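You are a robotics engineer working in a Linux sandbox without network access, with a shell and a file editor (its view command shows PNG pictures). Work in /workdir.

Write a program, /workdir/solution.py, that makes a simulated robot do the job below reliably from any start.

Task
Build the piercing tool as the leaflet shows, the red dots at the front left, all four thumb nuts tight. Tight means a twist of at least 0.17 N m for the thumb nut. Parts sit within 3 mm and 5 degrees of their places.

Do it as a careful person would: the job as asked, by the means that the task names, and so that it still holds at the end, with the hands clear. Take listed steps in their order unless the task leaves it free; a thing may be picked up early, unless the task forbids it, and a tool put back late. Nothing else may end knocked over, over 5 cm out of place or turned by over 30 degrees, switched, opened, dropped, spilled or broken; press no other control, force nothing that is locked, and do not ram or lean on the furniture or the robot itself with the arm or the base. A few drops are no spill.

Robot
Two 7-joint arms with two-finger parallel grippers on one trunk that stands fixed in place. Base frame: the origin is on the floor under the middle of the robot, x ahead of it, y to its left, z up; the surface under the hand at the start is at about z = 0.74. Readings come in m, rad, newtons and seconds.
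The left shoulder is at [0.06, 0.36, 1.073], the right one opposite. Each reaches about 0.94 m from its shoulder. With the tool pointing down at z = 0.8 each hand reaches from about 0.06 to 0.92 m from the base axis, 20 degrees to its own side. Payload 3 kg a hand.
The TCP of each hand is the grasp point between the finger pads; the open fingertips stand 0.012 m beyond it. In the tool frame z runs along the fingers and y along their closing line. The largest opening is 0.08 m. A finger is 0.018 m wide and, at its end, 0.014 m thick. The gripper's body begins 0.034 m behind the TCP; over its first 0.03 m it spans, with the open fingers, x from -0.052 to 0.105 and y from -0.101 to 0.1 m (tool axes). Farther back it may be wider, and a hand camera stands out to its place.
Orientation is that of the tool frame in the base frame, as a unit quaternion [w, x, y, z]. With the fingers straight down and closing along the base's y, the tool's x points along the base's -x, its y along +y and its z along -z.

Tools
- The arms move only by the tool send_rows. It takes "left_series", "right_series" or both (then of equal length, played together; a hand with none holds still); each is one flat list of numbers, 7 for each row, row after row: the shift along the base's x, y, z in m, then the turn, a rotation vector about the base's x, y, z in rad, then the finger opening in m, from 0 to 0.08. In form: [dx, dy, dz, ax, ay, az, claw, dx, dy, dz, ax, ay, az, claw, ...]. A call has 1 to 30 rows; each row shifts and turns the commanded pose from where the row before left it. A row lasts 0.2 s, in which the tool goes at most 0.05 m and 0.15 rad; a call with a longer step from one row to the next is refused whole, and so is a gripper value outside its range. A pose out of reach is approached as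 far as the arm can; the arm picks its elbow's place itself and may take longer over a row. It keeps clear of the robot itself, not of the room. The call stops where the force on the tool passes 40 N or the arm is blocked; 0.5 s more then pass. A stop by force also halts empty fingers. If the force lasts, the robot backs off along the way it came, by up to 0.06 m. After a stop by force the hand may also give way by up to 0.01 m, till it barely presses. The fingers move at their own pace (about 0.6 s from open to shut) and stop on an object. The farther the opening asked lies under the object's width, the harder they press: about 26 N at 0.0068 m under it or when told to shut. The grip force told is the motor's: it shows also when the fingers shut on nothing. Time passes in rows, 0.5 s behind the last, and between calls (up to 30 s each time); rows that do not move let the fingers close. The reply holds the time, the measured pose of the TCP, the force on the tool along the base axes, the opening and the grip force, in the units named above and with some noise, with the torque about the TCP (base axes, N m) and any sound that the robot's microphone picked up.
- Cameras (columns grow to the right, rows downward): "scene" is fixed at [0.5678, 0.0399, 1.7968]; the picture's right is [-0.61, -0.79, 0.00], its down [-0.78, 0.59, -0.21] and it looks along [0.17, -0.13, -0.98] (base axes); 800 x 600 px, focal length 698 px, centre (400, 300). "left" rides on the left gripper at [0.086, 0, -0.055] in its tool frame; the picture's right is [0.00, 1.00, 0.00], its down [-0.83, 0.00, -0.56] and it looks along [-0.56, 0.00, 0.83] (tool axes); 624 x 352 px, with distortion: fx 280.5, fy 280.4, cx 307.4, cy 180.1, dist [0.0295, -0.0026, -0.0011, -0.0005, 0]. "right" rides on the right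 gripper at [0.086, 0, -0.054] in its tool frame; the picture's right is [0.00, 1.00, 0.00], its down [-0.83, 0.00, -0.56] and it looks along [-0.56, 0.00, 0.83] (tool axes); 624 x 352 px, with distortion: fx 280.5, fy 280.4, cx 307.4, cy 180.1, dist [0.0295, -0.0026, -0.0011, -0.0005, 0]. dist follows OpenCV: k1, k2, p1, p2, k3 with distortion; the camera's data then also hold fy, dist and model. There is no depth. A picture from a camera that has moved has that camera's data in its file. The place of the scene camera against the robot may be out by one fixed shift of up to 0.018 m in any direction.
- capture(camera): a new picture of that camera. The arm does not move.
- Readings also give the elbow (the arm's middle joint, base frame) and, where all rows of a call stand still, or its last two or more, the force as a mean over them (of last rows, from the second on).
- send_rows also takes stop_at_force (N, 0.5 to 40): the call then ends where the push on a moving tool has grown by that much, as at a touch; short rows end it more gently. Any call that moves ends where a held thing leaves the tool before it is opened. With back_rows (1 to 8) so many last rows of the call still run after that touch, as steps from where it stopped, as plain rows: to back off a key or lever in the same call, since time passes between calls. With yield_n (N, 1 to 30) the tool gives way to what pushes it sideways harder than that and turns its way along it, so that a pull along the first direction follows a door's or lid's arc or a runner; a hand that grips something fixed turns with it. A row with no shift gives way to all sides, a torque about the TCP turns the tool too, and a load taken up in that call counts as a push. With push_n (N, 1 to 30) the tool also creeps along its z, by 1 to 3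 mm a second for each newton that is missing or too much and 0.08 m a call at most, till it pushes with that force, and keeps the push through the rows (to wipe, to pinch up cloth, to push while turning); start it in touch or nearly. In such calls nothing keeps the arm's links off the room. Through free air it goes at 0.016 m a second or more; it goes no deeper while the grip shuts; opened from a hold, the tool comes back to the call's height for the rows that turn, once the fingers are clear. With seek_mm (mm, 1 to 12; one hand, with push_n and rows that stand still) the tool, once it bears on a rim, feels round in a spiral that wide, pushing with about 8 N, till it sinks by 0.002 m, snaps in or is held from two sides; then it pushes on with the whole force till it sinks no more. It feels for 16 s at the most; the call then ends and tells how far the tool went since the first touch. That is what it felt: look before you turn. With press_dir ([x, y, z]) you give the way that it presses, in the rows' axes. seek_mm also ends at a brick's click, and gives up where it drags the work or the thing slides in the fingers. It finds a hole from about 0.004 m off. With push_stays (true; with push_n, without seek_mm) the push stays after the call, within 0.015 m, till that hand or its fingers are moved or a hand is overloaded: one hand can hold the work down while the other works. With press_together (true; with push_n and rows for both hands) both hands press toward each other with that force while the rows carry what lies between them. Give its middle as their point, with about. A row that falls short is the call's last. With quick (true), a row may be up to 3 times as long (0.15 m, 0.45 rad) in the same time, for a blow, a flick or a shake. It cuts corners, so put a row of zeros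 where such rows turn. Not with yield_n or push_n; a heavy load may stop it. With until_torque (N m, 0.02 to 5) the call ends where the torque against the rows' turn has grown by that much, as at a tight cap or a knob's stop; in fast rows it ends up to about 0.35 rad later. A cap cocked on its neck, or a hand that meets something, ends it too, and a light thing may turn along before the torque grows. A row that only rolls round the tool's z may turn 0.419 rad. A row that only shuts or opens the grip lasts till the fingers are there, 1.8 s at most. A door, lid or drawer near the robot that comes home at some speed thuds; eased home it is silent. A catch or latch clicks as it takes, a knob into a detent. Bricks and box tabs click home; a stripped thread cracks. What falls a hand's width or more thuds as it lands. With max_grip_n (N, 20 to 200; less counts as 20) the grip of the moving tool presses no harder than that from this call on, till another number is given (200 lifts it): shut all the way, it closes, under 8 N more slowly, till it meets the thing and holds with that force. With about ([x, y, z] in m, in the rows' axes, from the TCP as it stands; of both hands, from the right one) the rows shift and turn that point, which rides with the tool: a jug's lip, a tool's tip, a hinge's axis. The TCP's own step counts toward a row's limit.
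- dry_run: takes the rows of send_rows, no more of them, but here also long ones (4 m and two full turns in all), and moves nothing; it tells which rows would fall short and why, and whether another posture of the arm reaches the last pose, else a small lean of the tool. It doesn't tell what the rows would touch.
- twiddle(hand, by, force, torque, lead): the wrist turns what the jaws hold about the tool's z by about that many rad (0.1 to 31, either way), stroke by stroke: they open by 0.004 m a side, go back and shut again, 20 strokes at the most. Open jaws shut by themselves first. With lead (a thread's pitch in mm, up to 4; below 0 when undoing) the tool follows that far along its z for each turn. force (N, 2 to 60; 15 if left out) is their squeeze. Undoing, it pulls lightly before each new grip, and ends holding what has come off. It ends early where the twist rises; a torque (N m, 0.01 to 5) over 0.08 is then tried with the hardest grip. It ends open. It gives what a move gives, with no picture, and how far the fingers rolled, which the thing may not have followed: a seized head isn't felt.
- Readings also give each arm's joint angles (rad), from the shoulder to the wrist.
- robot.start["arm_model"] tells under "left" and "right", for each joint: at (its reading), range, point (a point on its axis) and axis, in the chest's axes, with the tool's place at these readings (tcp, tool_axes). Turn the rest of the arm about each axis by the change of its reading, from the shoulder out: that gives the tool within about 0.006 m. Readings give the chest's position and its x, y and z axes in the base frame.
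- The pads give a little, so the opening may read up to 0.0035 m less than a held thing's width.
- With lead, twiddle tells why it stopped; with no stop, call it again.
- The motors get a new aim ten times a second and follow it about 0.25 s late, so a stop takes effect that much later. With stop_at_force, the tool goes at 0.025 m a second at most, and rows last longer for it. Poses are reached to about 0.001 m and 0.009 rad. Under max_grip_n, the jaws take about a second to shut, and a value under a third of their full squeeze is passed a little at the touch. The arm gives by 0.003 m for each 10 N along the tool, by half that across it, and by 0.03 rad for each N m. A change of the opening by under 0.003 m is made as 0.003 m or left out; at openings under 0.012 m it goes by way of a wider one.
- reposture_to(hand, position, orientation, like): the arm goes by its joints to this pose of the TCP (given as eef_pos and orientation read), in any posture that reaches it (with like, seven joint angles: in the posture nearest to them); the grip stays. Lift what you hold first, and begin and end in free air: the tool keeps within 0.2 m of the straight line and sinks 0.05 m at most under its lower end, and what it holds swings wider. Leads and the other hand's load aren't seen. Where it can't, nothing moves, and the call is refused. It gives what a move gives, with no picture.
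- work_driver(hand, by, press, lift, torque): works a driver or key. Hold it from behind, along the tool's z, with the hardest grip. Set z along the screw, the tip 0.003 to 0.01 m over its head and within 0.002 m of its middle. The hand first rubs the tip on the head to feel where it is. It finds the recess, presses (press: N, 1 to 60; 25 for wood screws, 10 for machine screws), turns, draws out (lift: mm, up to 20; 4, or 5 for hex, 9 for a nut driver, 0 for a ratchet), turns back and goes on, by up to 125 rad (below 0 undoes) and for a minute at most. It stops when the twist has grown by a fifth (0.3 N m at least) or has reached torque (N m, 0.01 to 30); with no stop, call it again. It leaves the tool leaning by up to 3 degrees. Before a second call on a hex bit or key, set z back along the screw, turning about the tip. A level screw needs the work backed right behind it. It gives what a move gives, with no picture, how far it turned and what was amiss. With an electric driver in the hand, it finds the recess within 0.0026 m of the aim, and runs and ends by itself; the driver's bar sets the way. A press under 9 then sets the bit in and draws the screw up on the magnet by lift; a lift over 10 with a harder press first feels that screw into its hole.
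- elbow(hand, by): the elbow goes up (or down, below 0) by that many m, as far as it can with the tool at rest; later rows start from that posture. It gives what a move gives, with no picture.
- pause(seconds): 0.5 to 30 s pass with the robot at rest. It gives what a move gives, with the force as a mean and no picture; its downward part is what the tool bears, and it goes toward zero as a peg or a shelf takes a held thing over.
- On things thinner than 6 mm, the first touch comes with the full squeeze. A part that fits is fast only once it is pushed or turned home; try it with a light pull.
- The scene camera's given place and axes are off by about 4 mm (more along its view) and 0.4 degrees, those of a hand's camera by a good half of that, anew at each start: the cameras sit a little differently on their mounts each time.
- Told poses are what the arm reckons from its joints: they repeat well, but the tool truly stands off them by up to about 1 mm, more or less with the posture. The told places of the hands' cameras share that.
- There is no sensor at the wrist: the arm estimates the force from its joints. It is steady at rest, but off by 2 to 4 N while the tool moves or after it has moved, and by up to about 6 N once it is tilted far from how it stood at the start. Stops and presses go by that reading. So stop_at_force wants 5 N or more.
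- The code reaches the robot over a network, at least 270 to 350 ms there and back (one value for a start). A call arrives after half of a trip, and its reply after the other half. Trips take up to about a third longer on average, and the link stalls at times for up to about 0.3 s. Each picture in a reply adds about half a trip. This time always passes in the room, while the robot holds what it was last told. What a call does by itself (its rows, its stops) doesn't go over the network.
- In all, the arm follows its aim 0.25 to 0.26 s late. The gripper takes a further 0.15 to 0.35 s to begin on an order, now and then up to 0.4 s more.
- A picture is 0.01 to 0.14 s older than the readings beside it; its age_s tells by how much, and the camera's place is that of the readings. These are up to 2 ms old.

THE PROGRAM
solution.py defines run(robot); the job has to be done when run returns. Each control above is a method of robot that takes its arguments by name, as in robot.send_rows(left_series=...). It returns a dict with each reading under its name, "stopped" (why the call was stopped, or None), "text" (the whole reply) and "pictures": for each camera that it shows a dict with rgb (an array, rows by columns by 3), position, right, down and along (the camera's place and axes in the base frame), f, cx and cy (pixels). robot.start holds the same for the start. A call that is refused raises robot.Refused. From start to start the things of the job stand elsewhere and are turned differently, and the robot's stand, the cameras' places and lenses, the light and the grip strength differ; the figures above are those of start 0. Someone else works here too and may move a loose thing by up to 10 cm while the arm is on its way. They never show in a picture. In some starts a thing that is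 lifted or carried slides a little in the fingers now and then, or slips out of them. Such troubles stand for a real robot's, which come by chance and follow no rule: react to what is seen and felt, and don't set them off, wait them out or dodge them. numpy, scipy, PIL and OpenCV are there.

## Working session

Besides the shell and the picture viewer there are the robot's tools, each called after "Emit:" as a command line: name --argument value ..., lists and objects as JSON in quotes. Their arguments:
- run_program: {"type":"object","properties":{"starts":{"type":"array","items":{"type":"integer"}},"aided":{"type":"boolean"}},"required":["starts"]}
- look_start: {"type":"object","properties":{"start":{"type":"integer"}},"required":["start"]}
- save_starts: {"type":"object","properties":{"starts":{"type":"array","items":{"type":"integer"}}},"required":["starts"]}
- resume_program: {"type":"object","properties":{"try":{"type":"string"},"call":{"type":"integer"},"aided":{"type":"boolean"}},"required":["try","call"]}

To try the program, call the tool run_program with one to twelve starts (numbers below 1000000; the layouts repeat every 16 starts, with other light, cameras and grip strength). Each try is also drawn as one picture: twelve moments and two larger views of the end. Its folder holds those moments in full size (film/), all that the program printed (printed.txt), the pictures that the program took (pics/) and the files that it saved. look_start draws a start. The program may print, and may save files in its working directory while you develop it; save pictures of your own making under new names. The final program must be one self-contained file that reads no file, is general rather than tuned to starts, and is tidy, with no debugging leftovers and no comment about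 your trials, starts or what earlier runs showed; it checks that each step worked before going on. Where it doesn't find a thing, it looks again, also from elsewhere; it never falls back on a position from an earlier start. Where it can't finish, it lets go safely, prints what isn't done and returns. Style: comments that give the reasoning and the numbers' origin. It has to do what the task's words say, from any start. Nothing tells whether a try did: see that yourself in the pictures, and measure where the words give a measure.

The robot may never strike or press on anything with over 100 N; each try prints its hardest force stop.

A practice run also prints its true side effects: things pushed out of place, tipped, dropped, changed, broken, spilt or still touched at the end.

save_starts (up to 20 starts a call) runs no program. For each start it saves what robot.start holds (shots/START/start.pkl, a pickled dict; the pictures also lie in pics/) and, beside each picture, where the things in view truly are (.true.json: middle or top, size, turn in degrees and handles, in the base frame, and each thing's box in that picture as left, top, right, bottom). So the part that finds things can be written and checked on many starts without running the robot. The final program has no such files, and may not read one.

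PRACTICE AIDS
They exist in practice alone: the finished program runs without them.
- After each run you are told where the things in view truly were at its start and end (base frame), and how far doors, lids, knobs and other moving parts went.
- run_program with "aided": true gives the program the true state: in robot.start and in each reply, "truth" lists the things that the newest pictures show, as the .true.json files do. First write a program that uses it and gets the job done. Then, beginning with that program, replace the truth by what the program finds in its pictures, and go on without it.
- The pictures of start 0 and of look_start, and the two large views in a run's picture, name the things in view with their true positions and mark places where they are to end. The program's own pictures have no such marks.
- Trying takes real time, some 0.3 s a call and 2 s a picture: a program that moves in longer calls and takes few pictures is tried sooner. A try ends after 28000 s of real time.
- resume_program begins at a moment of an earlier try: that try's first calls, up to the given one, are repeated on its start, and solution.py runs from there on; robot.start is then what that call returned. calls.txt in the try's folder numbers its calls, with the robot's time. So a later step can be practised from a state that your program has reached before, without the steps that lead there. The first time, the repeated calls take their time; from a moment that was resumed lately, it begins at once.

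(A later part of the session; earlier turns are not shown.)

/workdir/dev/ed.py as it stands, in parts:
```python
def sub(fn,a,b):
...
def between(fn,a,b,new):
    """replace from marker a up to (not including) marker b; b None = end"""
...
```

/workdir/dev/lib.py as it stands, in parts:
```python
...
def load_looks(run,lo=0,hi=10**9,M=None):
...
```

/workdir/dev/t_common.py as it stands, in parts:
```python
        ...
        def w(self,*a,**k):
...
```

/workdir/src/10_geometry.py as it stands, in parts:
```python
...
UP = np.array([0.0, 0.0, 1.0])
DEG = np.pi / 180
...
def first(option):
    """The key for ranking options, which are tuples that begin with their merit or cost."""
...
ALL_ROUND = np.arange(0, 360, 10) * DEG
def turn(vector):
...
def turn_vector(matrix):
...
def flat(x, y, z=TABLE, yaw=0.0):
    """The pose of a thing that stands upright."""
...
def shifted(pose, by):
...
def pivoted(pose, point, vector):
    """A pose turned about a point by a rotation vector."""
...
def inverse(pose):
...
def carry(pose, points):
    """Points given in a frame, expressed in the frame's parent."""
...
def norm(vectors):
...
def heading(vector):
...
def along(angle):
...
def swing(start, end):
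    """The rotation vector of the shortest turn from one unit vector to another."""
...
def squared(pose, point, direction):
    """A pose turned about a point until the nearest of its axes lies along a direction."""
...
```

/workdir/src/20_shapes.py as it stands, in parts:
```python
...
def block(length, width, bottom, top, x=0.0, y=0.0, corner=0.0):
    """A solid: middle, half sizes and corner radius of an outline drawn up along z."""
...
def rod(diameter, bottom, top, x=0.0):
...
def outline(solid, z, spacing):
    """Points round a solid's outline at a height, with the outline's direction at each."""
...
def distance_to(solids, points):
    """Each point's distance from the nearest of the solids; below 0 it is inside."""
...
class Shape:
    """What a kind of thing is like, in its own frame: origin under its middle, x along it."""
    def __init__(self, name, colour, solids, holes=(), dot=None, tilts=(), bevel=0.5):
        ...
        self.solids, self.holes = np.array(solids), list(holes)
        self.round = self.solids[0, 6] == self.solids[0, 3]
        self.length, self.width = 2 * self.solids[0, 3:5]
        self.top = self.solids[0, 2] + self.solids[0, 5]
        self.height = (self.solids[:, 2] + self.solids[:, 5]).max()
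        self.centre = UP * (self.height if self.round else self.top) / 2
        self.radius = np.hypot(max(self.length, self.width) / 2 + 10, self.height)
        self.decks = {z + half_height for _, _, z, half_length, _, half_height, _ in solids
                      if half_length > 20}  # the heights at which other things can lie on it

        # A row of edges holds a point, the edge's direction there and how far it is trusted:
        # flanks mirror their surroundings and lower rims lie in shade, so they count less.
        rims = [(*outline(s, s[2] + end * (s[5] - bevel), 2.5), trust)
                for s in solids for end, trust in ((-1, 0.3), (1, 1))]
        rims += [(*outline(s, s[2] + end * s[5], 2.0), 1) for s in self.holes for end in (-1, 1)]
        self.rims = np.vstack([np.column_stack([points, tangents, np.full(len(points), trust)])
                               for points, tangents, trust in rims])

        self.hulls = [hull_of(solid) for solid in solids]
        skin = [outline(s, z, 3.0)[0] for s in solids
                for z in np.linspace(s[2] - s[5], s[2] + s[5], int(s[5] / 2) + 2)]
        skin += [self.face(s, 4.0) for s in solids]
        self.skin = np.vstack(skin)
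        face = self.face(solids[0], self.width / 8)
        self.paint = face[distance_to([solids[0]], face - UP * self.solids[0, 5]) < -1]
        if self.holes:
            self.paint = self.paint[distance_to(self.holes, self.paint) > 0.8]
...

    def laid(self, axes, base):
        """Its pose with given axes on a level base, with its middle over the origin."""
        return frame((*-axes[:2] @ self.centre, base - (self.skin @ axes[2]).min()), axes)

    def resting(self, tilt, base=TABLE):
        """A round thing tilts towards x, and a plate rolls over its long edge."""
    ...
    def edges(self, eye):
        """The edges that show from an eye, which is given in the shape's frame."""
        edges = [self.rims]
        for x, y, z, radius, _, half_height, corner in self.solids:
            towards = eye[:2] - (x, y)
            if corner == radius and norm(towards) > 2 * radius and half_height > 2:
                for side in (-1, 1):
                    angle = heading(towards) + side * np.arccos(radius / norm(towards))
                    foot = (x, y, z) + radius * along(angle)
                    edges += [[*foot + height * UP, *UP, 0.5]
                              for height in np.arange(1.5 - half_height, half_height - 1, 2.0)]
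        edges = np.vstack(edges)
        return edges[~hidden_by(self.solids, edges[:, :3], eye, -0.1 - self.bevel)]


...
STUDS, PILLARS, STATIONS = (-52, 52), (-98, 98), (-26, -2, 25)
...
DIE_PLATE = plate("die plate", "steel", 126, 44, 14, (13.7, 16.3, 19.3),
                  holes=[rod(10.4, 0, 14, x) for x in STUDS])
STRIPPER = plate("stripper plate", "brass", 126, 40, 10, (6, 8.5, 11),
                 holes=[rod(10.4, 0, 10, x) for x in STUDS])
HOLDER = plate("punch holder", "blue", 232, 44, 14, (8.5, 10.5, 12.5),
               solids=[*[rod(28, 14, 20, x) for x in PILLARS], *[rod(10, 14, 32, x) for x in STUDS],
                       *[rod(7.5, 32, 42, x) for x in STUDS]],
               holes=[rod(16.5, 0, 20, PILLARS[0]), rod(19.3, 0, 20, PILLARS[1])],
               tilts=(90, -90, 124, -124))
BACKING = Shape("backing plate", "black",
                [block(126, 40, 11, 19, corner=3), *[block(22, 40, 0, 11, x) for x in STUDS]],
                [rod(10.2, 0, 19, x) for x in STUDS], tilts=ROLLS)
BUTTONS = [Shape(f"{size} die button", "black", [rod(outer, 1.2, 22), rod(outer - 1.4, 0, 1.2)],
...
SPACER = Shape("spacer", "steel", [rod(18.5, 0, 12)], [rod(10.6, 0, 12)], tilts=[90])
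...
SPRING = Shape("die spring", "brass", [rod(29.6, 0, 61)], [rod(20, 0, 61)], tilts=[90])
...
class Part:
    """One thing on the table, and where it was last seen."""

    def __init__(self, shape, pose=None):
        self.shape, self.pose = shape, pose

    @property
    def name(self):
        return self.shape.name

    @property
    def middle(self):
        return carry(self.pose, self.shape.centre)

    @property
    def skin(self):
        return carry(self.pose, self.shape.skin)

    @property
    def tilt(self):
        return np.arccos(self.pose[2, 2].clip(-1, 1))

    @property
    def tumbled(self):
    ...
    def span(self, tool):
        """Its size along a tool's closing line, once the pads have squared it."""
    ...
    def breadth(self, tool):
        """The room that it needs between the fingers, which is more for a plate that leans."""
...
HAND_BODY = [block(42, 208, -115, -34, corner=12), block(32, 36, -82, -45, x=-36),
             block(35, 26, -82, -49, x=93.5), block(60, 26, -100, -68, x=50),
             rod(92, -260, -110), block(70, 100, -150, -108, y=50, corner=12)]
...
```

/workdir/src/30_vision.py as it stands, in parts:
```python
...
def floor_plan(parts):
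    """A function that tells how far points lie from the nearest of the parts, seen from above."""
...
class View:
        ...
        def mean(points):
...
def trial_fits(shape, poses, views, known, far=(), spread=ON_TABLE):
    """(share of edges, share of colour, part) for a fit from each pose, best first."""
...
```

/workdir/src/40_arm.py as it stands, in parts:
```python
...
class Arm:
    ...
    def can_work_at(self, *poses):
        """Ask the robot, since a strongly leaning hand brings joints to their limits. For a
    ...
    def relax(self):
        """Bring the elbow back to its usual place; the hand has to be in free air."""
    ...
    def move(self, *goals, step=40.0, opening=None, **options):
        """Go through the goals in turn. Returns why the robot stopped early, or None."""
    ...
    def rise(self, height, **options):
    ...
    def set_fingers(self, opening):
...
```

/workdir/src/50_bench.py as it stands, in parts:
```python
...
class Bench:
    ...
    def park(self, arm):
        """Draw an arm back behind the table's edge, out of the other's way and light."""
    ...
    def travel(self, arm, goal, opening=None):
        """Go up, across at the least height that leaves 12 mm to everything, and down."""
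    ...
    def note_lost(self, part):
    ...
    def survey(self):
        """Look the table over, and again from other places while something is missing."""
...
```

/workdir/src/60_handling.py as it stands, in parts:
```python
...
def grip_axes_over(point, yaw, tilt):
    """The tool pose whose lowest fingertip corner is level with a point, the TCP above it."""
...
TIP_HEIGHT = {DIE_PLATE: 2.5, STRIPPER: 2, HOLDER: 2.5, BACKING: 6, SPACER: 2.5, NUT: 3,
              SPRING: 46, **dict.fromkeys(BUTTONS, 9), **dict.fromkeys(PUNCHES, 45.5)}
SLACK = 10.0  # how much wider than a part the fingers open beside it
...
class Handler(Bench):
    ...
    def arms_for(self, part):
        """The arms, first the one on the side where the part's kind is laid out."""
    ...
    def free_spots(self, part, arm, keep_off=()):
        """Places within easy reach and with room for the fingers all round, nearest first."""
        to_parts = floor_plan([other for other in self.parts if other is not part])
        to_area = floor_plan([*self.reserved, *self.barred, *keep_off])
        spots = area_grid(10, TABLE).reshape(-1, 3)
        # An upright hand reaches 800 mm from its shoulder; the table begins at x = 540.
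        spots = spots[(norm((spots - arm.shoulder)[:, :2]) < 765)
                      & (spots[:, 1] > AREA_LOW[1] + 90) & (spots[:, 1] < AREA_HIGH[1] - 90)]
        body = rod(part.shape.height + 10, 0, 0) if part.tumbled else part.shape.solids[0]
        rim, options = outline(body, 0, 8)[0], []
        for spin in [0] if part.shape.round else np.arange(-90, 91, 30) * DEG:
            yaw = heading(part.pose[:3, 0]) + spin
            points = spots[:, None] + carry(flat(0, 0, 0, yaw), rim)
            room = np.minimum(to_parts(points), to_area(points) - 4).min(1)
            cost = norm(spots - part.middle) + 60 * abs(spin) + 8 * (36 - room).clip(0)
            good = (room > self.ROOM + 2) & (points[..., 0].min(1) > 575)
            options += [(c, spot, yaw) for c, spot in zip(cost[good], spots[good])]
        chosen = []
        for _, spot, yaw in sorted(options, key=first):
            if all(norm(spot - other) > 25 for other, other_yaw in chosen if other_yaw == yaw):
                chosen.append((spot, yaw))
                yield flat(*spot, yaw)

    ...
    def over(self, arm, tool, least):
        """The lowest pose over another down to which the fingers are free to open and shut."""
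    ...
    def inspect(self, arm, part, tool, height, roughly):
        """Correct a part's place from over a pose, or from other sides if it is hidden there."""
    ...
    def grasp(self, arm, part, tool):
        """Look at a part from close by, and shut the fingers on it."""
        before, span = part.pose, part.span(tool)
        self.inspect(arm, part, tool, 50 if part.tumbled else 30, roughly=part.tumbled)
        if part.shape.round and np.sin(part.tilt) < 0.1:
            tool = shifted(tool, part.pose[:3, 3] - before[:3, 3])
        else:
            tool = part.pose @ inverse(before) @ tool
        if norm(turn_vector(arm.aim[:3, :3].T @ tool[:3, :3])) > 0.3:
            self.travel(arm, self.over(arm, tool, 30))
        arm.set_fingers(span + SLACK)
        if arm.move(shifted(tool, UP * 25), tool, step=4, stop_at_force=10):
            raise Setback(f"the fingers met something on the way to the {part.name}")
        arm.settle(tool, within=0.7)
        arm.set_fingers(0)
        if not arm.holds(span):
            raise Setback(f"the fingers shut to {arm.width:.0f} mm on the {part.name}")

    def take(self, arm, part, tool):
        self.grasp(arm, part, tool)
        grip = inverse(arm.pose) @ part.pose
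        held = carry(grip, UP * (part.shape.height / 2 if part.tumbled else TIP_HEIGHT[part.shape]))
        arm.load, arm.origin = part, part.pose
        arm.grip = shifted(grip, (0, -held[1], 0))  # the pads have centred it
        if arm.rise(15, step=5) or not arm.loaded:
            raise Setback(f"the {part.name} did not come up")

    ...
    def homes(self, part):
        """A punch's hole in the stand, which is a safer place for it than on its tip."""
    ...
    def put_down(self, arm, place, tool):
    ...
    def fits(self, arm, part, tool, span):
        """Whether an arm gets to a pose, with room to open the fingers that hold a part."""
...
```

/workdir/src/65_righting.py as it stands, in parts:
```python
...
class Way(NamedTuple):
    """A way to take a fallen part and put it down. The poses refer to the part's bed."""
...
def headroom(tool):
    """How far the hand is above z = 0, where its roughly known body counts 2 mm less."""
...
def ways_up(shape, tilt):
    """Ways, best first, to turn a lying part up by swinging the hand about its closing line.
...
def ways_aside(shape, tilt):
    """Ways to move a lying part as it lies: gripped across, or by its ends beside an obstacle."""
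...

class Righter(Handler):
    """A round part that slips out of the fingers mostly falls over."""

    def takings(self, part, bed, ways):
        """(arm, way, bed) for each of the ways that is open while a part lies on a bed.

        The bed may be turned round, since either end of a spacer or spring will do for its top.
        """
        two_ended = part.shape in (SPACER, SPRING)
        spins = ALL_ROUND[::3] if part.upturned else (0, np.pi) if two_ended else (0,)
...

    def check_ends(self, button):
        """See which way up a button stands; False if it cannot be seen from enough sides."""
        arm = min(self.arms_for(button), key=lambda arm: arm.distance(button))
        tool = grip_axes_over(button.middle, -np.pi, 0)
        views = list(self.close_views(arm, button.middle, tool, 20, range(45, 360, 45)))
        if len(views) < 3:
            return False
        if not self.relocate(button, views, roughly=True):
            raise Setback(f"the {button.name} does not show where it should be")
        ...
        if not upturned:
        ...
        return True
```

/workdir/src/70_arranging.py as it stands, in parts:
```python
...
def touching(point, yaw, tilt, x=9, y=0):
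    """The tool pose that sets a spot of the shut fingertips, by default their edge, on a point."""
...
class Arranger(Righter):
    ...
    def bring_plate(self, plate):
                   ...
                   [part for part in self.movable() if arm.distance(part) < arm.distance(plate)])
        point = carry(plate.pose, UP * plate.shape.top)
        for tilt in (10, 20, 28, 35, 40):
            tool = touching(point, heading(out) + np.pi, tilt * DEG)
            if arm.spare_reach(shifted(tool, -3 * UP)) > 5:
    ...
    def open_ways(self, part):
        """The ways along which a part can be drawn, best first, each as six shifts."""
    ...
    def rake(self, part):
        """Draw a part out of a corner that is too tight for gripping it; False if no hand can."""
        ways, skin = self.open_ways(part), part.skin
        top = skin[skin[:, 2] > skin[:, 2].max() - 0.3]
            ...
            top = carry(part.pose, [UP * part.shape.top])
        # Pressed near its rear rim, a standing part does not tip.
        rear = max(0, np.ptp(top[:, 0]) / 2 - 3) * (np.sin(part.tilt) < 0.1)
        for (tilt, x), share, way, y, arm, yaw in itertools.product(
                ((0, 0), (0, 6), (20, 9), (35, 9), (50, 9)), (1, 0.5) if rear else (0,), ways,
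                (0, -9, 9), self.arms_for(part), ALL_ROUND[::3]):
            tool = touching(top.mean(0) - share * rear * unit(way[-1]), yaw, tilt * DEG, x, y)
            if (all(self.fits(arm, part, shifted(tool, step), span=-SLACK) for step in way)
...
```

View /workdir/v/a.png

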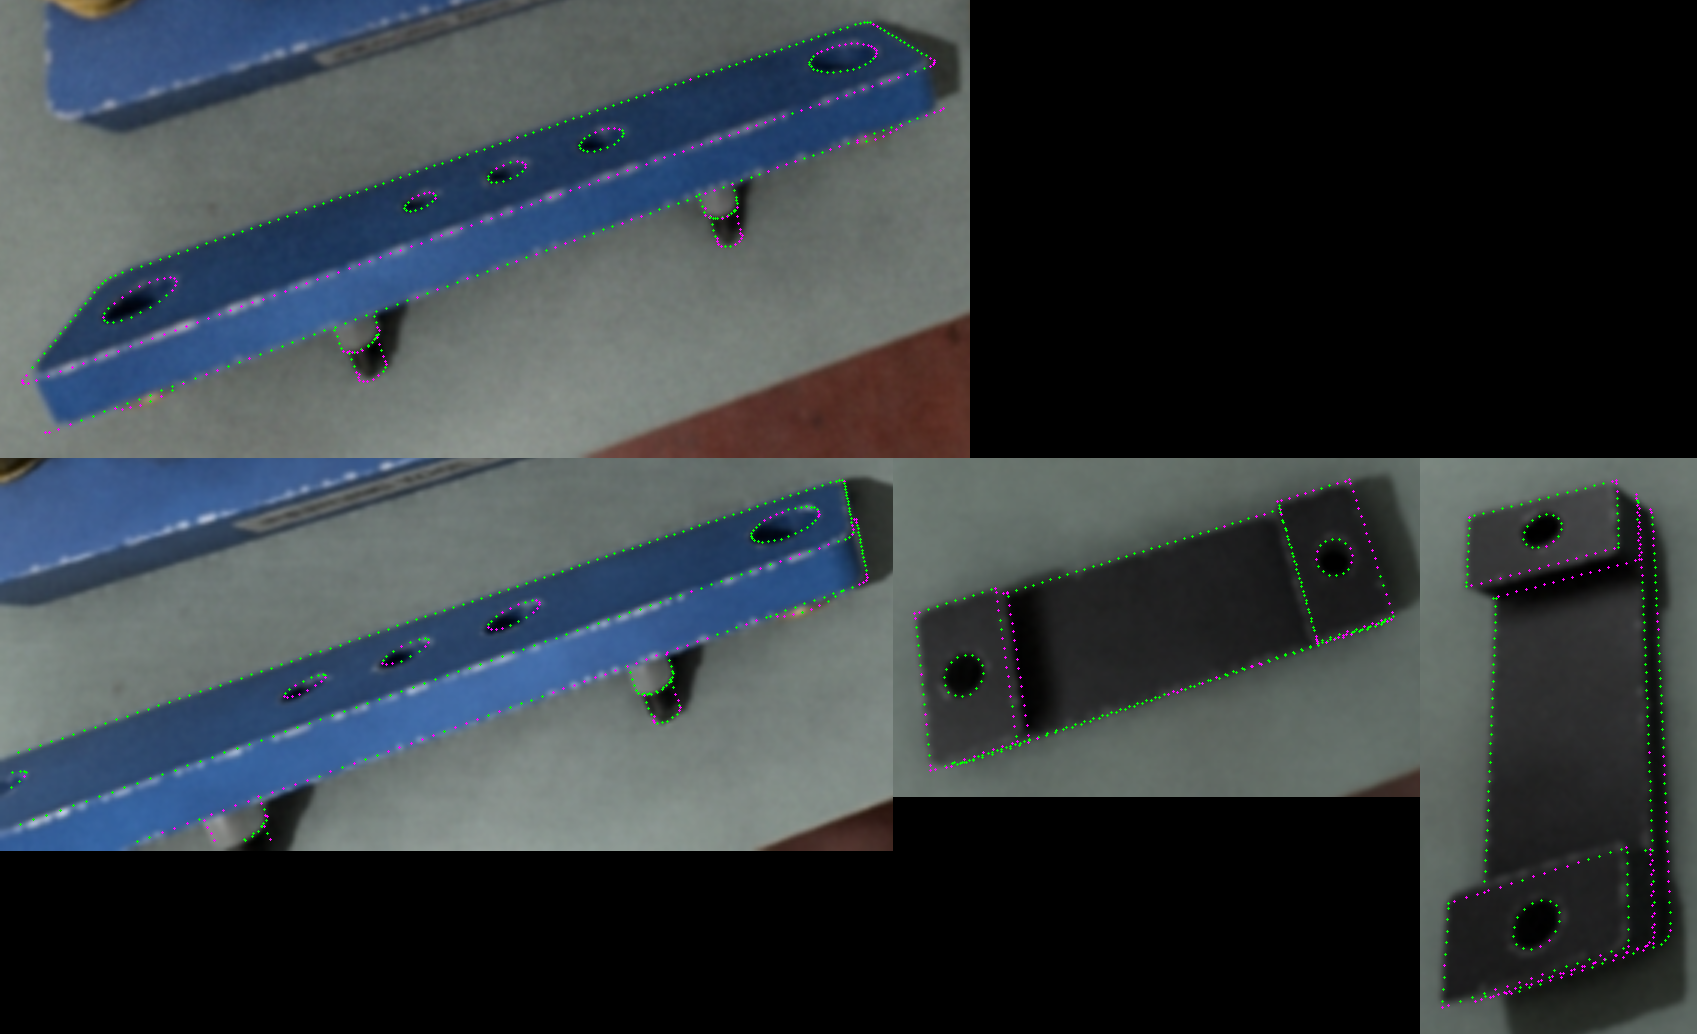

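```bash
cd /workdir && cat > /tmp/e.py <<'EOF'
exec(open('dev/ed.py').read())
between(S,'''        # A row of edges holds''','''        self.hulls = [''','''        self.rims = {shaded: self.rim_edges(shaded) for shaded in (-1, 1)}
''')
sub(S,'''if half_length > 20}  # the heights at which other things can lie on it

''','''if half_length > 20}  # the heights at which other things can lie on it
''')
sub(S,'''    def laid(self''','''    def rim_edges(self, shaded):
        """A row of edges holds a point, the edge's direction there and how far it is trusted.
        Rims at the shaded end, which faces the table, count less; so do flanks, which mirror."""
        rims = [(*outline(s, s[2] + end * (s[5] - self.bevel), 2.5), 0.3 if end == shaded else 1)
                for s in self.solids for end in (-1, 1)]
        rims += [(*outline(s, s[2] + end * s[5], 2.0), 1) for s in self.holes for end in (-1, 1)]
        return np.vstack([np.column_stack([points, tangents, np.full(len(points), trust)])
                          for points, tangents, trust in rims])

    def laid(self''')
sub(S,"edges = [self.rims]","edges = [self.rims[-1 if self.round or eye[2] > 0 else 1]]")
EOF
python3 /tmp/e.py; cat > /tmp/t.py <<'EOF'
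exec(open('/workdir/dev/lib.py').read())
D=[(load_looks('060_start127',742,792),flat(600,-342,0,-91*DEG)),(load_looks('048_start87',860,914),flat(648,-305,0,-83*DEG)),(load_looks('060_start127',0,50),flat(617,-340,0,-91*DEG))]
for vs,pl in D:
  for v in vs: v.mount=getattr(vs[-1].job if v.n>60 else D[0][0][0].job,v.d['side']).mount
for L,c in ((22,0),(23,3),(24,3),(24,0),(25,3)):
    sh=Shape("backing plate","black",[block(126,40,11,19,corner=3),*[block(L,40,0,11,s*(63-L/2),corner=c) for s in (-1,1)]],[rod(10.2,0,19,x) for x in STUDS])
    print(L,c,[[round(float(trial_fits(sh,[pl@sh.resting(t)],vs,[])[0][0]),2) for t in (0,np.pi)] for vs,pl in D])
vs=load_looks('044_start77',660,708); vs2=load_looks('060_start122',947,993)
for c in (3,5,6,8):
    so=HOLDER.solids.copy(); so[0,6]=c; sh=Shape('h','blue',[tuple(s) for s in so],HOLDER.holes)
    pose=flat(607,-31,0,-89*DEG)@HOLDER.resting(124*DEG)
    print(c,trial_fits(sh,[pose,pose@flat(0,0,0,np.pi)],vs,vs[0].job.parts)[0][0])
EOF
python3 /tmp/t.py
```

```text
22 0 [[0.47, 0.61], [0.71, 0.41], [0.68, 0.41]]
23 3 [[0.48, 0.63], [0.72, 0.42], [0.69, 0.43]]
24 3 [[0.49, 0.66], [0.72, 0.43], [0.7, 0.43]]
24 0 [[0.46, 0.62], [0.71, 0.41], [0.68, 0.42]]
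25 3 [[0.48, 0.63], [0.72, 0.43], [0.69, 0.44]]
3 0.639953592299759
5 0.648749125262421
6 0.6574676042634112
8 0.6576325944539172
```

```bash
cd /workdir && cat > /tmp/e.py <<'EOF'
exec(open('dev/ed.py').read())
sub(S,'''                [block(126, 40, 11, 19, corner=3), *[block(22, 40, 0, 11, x) for x in STUDS]],''','''                [block(126, 40, 11, 19, corner=3),
                 *[block(24, 40, 0, 11, x, corner=3) for x in (-51, 51)]],''')
sub(S,'''    @property
    def bed(self):''','''    @property
    def crown(self):
        """The middle of what is uppermost, where a finger can press on it."""
        if self.shape.round:
            return self.skin[self.skin[:, 2] > self.skin[:, 2].max() - 0.3].mean(0)
        up, body = self.pose[2, :3], self.shape.solids[0]
        return carry(self.pose, body[:3] + body[3:6] * np.sign(up) * (abs(up) == abs(up).max()))

    @property
    def bed(self):''')
sub(H,'''        body = rod(part.shape.height + 10, 0, 0) if part.tumbled else part.shape.solids[0]
''','''        rolling = part.tumbled and part.shape.round
        body = rod(part.shape.height + 10, 0, 0) if rolling else part.shape.solids[0]
''')
sub(H,"yaw = heading(part.pose[:3, 0]) + spin","yaw = heading(part.bed[:3, 0]) + spin")
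sub(H,"        arm.set_fingers(span + SLACK)\n        if arm.move(shifted(tool, UP * 25), tool,","        arm.set_fingers(part.breadth(tool) + SLACK)\n        if arm.move(shifted(tool, UP * (height - 5)), tool,")
sub(H,'''        before, span = part.pose, part.span(tool)
        self.inspect(arm, part, tool, 50 if part.tumbled else 30, roughly=part.tumbled)''','''        before, span, height = part.pose, part.span(tool), 50 if part.tumbled else 30
        self.inspect(arm, part, tool, height, roughly=part.tumbled)''')
between(H,'''        grip = inverse(arm.pose) @ part.pose
        held''','''        if arm.rise(15''','''        held = UP * TIP_HEIGHT[part.shape] if not part.tumbled else part.shape.centre
        grip, arm.origin = inverse(arm.pose) @ part.pose, part.pose
        if not part.shape.round:
            held = part.shape.solids[0, :3]
            grip = squared(grip, carry(grip, held), np.array([0, 1, 0]))
            arm.origin = squared(part.pose, part.middle, UP)
        # The pads have centred and squared it.
        arm.load, arm.grip = part, shifted(grip, (0, -carry(grip, held)[1], 0))
''')
sub(R,'''class Righter(Handler):''','''def plate_ways(shape, lying, place):
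    """Ways, best first, to take a plate from one pose to another with the same sides along y."""
    plate, ways = Part(shape, lying), []
    for yaw, lean in itertools.product((0, np.pi), np.arange(-55, 56, 5) * DEG):
        options = []
        # The depths suit a plate that lies flat, stands on edge or stands on end.
        for x, depth in itertools.product((0, -6, 6, -12, 12), (6.5, 8.5, 12, 17, 33, 65, 72)):
            taking = grip_axes_over(plate.crown + (x, 0, -depth), yaw, lean)
            placing = place @ inverse(lying) @ taking
            off_middle = norm(carry(taking, 3 * UP) - plate.middle)
            steepest = max(abs(lean), np.arccos(-placing[2, 2].clip(-1)))
            if off_middle < 20 and steepest < 56 * DEG:
                to_plate = distance_to(HAND_BODY, carry(inverse(taking), plate.skin)).min() - 2
                if (room := min(headroom(taking), headroom(placing), to_plate)) > 1.2:
                    merit = min(room, 4) / 4 + min(to_plate, 5) / 2 - off_middle / 3 - 6 * steepest
                    options.append((merit, Way(taking, placing, place, plate.span(taking))))
        ways += sorted(options, key=first, reverse=True)[:1]
    return [way for _, way in sorted(ways, key=first, reverse=True)]


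def beds_under(part):
    """The beds from which a part may be taken, best first."""
    if part.shape.round:
        # An upturned part has no front, and either end of a spacer or spring will do for its top.
        two_ended = part.shape in (SPACER, SPRING)
        spins = ALL_ROUND[::3] if part.upturned else (0, np.pi) if two_ended else (0,)
        return [part.bed @ flat(0, 0, 0, spin) for spin in spins]
    # A plate's bed leans with it, but sideways only as far as the wide palm can follow.
    level = Part(part.shape, squared(part.pose, part.middle, UP))
    lean, ahead = turn_vector(part.pose[:3, :3] @ level.pose[:3, :3].T), level.bed[:3, 0]
    rolls = dict.fromkeys(np.clip(lean @ ahead, -most * DEG, most * DEG) for most in (20, 10, 0))
    return [pivoted(level.bed, part.middle, lean + (roll - lean @ ahead) * ahead) for roll in rolls]


class Righter(Handler):''')
between(R,'''    """A round part that slips''','''    def check_ends''','''    """A round part that slips out of the fingers mostly falls over, and a plate now and then."""

    def takings(self, part, pose, ways):
        """(arm, way, bed) for each of the ways that is open while a part is at a pose."""
        there = Part(part.shape, pose)
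        for arm, way, bed in itertools.product(self.arms_for(part), ways, beds_under(there)):
            if self.fits(arm, part, tool := bed @ way.taking, there.breadth(tool)):
                yield arm, way, bed

    def new_beds(self, part, arm, keep_off):
        """Free beds, first those across the arm: the wrist bends most freely to the side."""
        for spot in itertools.islice(self.free_spots(part, arm, keep_off), 40):
            bearing = heading(spot[:3, 3] - arm.shoulder)
            if part.shape.round:
                for angle in (105, -105, 80, -80, 130, -130, 55, -55, 155, -155):
                    yield flat(*spot[:3, 3], bearing + angle * DEG)
            elif abs(along(bearing) @ spot[:3, 0]) < 0.6 or part.shape is HOLDER:
                yield from (spot, spot @ flat(0, 0, 0, np.pi))

    def move_fallen(self, part, ways, beds_for, next_ways=None):
        """Take a fallen part in one of the ways to one of an arm's beds, where one of the next
        ways is open; False if no hand can."""
        def suits(bed):
            return self.fits(arm, part, bed @ way.placing, way.span) and (
                not next_ways or any(self.takings(part, bed @ way.place, next_ways[:3])))

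        for arm, way, old in self.takings(part, part.pose, ways):
            if not arm.can_work_at(old @ way.taking):
                continue
            for new in itertools.islice(filter(suits, beds_for(arm)), 6):
                if arm.can_work_at(old @ way.taking, new @ way.placing):
                    if part.shape.round:
                        part.pose = old @ part.shape.resting(part.tilt, 0)
                    self.take(arm, part, old @ way.taking)
                    self.put_down(arm, new @ way.place, new @ way.placing)
                    self.park(arm)
                    arm.relax()
                    return True
        return False

    def set_up(self, part, keep_off):
        """Turn a fallen part up, or else lay it where there is room for that."""
        def in_stand(_):
            return [home @ flat(0, 0, 0, spin)
                    for home in self.homes(part) for spin in ALL_ROUND[::2]]

        def on_table(arm):
            return self.new_beds(part, arm, keep_off)

        if not part.shape.round:
            return self.set_plate_up(part, on_table)
        up = ways_up(part.shape, part.tilt)
        last_swing = ways_up(part.shape, 90 * DEG) if part.upturned else up
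        plans = [(up, on_table), (ways_aside(part.shape, part.tilt), on_table, last_swing)]
        if self.homes(part) or part.upturned:
            plans.insert(0, (up, on_table, last_swing) if part.upturned else (up, in_stand))
        return any(self.move_fallen(part, *plan) for plan in plans)

    def set_plate_up(self, plate, beds_for):
        """One on edge is tipped over. An upturned one is swung onto its end, and then down."""
        shape = plate.shape
        level = Part(shape, squared(plate.pose, plate.middle, UP))
        lying = inverse(level.bed) @ level.pose
        # Tipped off its edge, it is to end up in the middle of the bed.
        aside = shifted(lying, (0, lying[1, 2] * (shape.width + shape.top) / 2, 0))
        plans = [(plate_ways(shape, lying, aside), beds_for)]
        if level.upturned or level.on_end:
            quarter = turn((0, -90 * DEG, 0))
            standing = lying if level.on_end else shape.laid(quarter @ lying[:3, :3], 0)
            down = plate_ways(shape, standing, shape.laid(quarter @ standing[:3, :3], 0))
            swings = [(down, beds_for)] if level.on_end else [
                (plate_ways(shape, lying, shape.laid(axes @ lying[:3, :3], 0)), beds_for, down)
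                for axes in (quarter, quarter.T)]
            plans = swings + [(*plans[0], down)]
        if not (self.tip_flat(plate) or any(self.move_fallen(plate, *plan) for plan in plans)):
            return False
        if not plate.tumbled:
            self.note_lost(plate)  # a new search makes sure of its top and of its left end
            self.survey()
        return True

    def tip_flat(self, plate):
        """Push a plate off its long edge onto its underside; False if that cannot be done here."""
        face, width = plate.pose[:3, 2], plate.shape.width
        foot = plate.pose[:3, 3] - UP * width / 2
        fallen = Part(plate.shape, pivoted(plate.pose, foot, swing(face, UP)))
        room = floor_plan([part for part in self.parts if part is not plate])(fallen.skin).min()
        if abs(plate.pose[2, 1]) < 0.998 or room < 15 or fallen.skin[:, 0].min() < 565:
            return False
        for arm, tilt, yaw in itertools.product(self.arms_for(plate), (0, 15), ALL_ROUND[::9]):
            tool = grip_axes_over(plate.crown + 30 * face - 9 * UP, heading(face) + yaw, tilt * DEG)
            # The pushed face rises as the plate tips, and the fingers rise with it.
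            way = [shifted(tool, rise * UP - by * face) for by, rise in ((0, 0), (12, 0), (55, 4))]
            if all(self.fits(arm, plate, pose, span=0) for pose in way):
                self.inspect(arm, plate, tool, 50, roughly=True)
                self.travel(arm, tool, opening=0)
                arm.move(*way[1:], step=2, stop_at_force=15)
                arm.rise(25)
                plate.pose = fallen.pose
                return True
        return False

''')
between(G,'''        ways, skin = self.open_ways(part), part.skin''','''        for (tilt, x), share''','''        # Pressed near its rear rim, a standing part does not tip.
        rear = part.shape.width / 2 - 3 if part.shape.round and np.sin(part.tilt) < 0.1 else 0
        ways = self.open_ways(part)
''')
sub(G,"touching(top.mean(0) - share","touching(part.crown - share")
sub(G,'''        point = carry(plate.pose, UP * plate.shape.top)
''','')
sub(G,"touching(point, heading(out)","touching(plate.crown, heading(out)")
EOF
python3 /tmp/e.py; cat > /tmp/t.py <<'EOF'
exec(open('/workdir/dev/lib.py').read())
q=turn((0,-90*DEG,0))
for sh in (DIE_PLATE,STRIPPER,BACKING,HOLDER):
    up=sh.resting(np.pi,0); st=sh.laid(q@up[:3,:3],0); fl=sh.laid(q@st[:3,:3],0); ed=sh.resting(np.pi/2,0)
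    print(sh.name,st[:3,2].round(),fl[:3,2].round())
    for nm,a,b in (('up-st',up,st),('st-fl',st,fl),('st-st',st,st),('ed',ed,ed),('fl',fl,fl),('up',up,up))[3*(sh is HOLDER):]:
        t=time.time(); W=plate_ways(sh,a,b)
        print('  ',nm,len(W),[(round(-np.arcsin(-w.taking[2,0])/DEG),round(-np.arcsin(-w.placing[2,0])/DEG),w.taking[[0,2],3].round().tolist(),round(float(distance_to(HAND_BODY,carry(inverse(w.taking)@a,sh.skin)).min())),round(float(min(headroom(w.taking),headroom(w.placing))),1)) for w in W[:3]],'%.1fs'%(time.time()-t))
EOF
python3 /tmp/t.py
```

```text
die plate [ 1. -0. -0.] [ 0. -0.  1.]
   up-st 5 [(45, -45, [6.0, 17.0], 7, 2.0), (40, -50, [0.0, 17.0], 7, 2.0), (35, -55, [6.0, 17.0], 15, 2.0)] 0.1s
   st-fl 4 [(-45, 45, [12.0, 69.0], 8, 4.2), (-50, 40, [12.0, 69.0], 12, 4.0), (-55, 35, [12.0, 68.0], 16, 3.4)] 0.1s
   st-st 24 [(45, 45, [-6.0, 69.0], 8, 54.0), (45, 45, [6.0, 69.0], 8, 54.0), (-50, -50, [-6.0, 69.0], 7, 13.1)] 0.2s
   ed 36 [(0, 0, [0.0, 23.0], 13, 11.0), (0, 0, [0.0, 23.0], 13, 11.0), (-5, -5, [0.0, 24.0], 12, 11.0)] 0.2s
   fl 36 [(0, 0, [0.0, 14.0], 34, 2.0), (0, 0, [0.0, 14.0], 34, 2.0), (-5, -5, [0.0, 15.0], 33, 2.0)] 0.3s
   up 36 [(0, 0, [0.0, 14.0], 34, 2.0), (0, 0, [0.0, 14.0], 34, 2.0), (-5, -5, [0.0, 15.0], 33, 2.0)] 0.3s
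stripper plate [ 1. -0. -0.] [ 0. -0.  1.]
   up-st 4 [(45, -45, [6.0, 16.0], 9, 1.5), (40, -50, [0.0, 16.0], 9, 1.5), (50, -40, [6.0, 18.0], 7, 3.5)] 0.1s
   st-fl 4 [(-45, 45, [12.0, 69.0], 10, 2.2), (-50, 40, [12.0, 69.0], 13, 2.0), (-55, 35, [12.0, 68.0], 18, 2.0)] 0.1s
   st-st 24 [(40, 40, [-6.0, 69.0], 7, 54.0), (40, 40, [6.0, 69.0], 7, 54.0), (45, 45, [-6.0, 69.0], 10, 54.0)] 0.2s
   ed 38 [(0, 0, [0.0, 19.0], 13, 7.0), (0, 0, [0.0, 19.0], 13, 7.0), (-5, -5, [0.0, 20.0], 12, 7.0)] 0.2s
   fl 34 [(0, 0, [0.0, 14.0], 37, 1.5), (0, 0, [0.0, 14.0], 37, 1.5), (5, 5, [0.0, 14.0], 36, 1.5)] 0.3s
   up 34 [(0, 0, [0.0, 14.0], 38, 1.5), (0, 0, [0.0, 14.0], 38, 1.5), (-5, -5, [0.0, 14.0], 36, 1.5)] 0.3s
backing plate [ 1. -0. -0.] [ 0. -0.  1.]
   up-st 3 [(40, -50, [6.0, 16.0], 6, 1.5), (35, -55, [6.0, 16.0], 10, 1.5), (45, -45, [12.0, 16.0], 7, 1.5)] 0.1s
   st-fl 6 [(-50, 40, [12.0, 69.0], 10, 6.0), (-45, 45, [12.0, 69.0], 6, 6.2), (-55, 35, [12.0, 68.0], 14, 3.4)] 0.1s
   st-st 19 [(50, 50, [6.0, 69.0], 9, 54.0), (45, 45, [-6.0, 69.0], 6, 54.0), (50, 50, [-6.0, 69.0], 10, 54.0)] 0.2s
   ed 38 [(0, 0, [0.0, 19.0], 13, 7.0), (0, 0, [0.0, 19.0], 13, 7.0), (-5, -5, [0.0, 20.0], 12, 7.0)] 0.2s
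   fl 38 [(0, 0, [0.0, 14.0], 29, 2.0), (0, 0, [0.0, 14.0], 29, 2.0), (-5, -5, [0.0, 15.0], 28, 2.0)] 0.4s
   up 32 [(0, 0, [0.0, 14.0], 34, 1.5), (0, 0, [0.0, 14.0], 34, 1.5), (-5, -5, [0.0, 14.0], 31, 1.5)] 0.3s
punch holder [ 1. -0. -0.] [ 0. -0.  1.]
   ed 24 [(0, 0, [0.0, 23.0], 13, 11.0), (0, 0, [0.0, 23.0], 13, 11.0), (-5, -5, [0.0, 24.0], 12, 11.0)] 0.2s
   fl 22 [(0, 0, [0.0, 14.0], 17, 2.0), (0, 0, [0.0, 14.0], 17, 2.0), (-5, -5, [0.0, 15.0], 22, 2.0)] 0.5s
   up 36 [(0, 0, [0.0, 37.0], 29, 25.0), (0, 0, [0.0, 37.0], 29, 25.0), (-5, -5, [0.0, 38.0], 28, 25.0)] 0.5s
```

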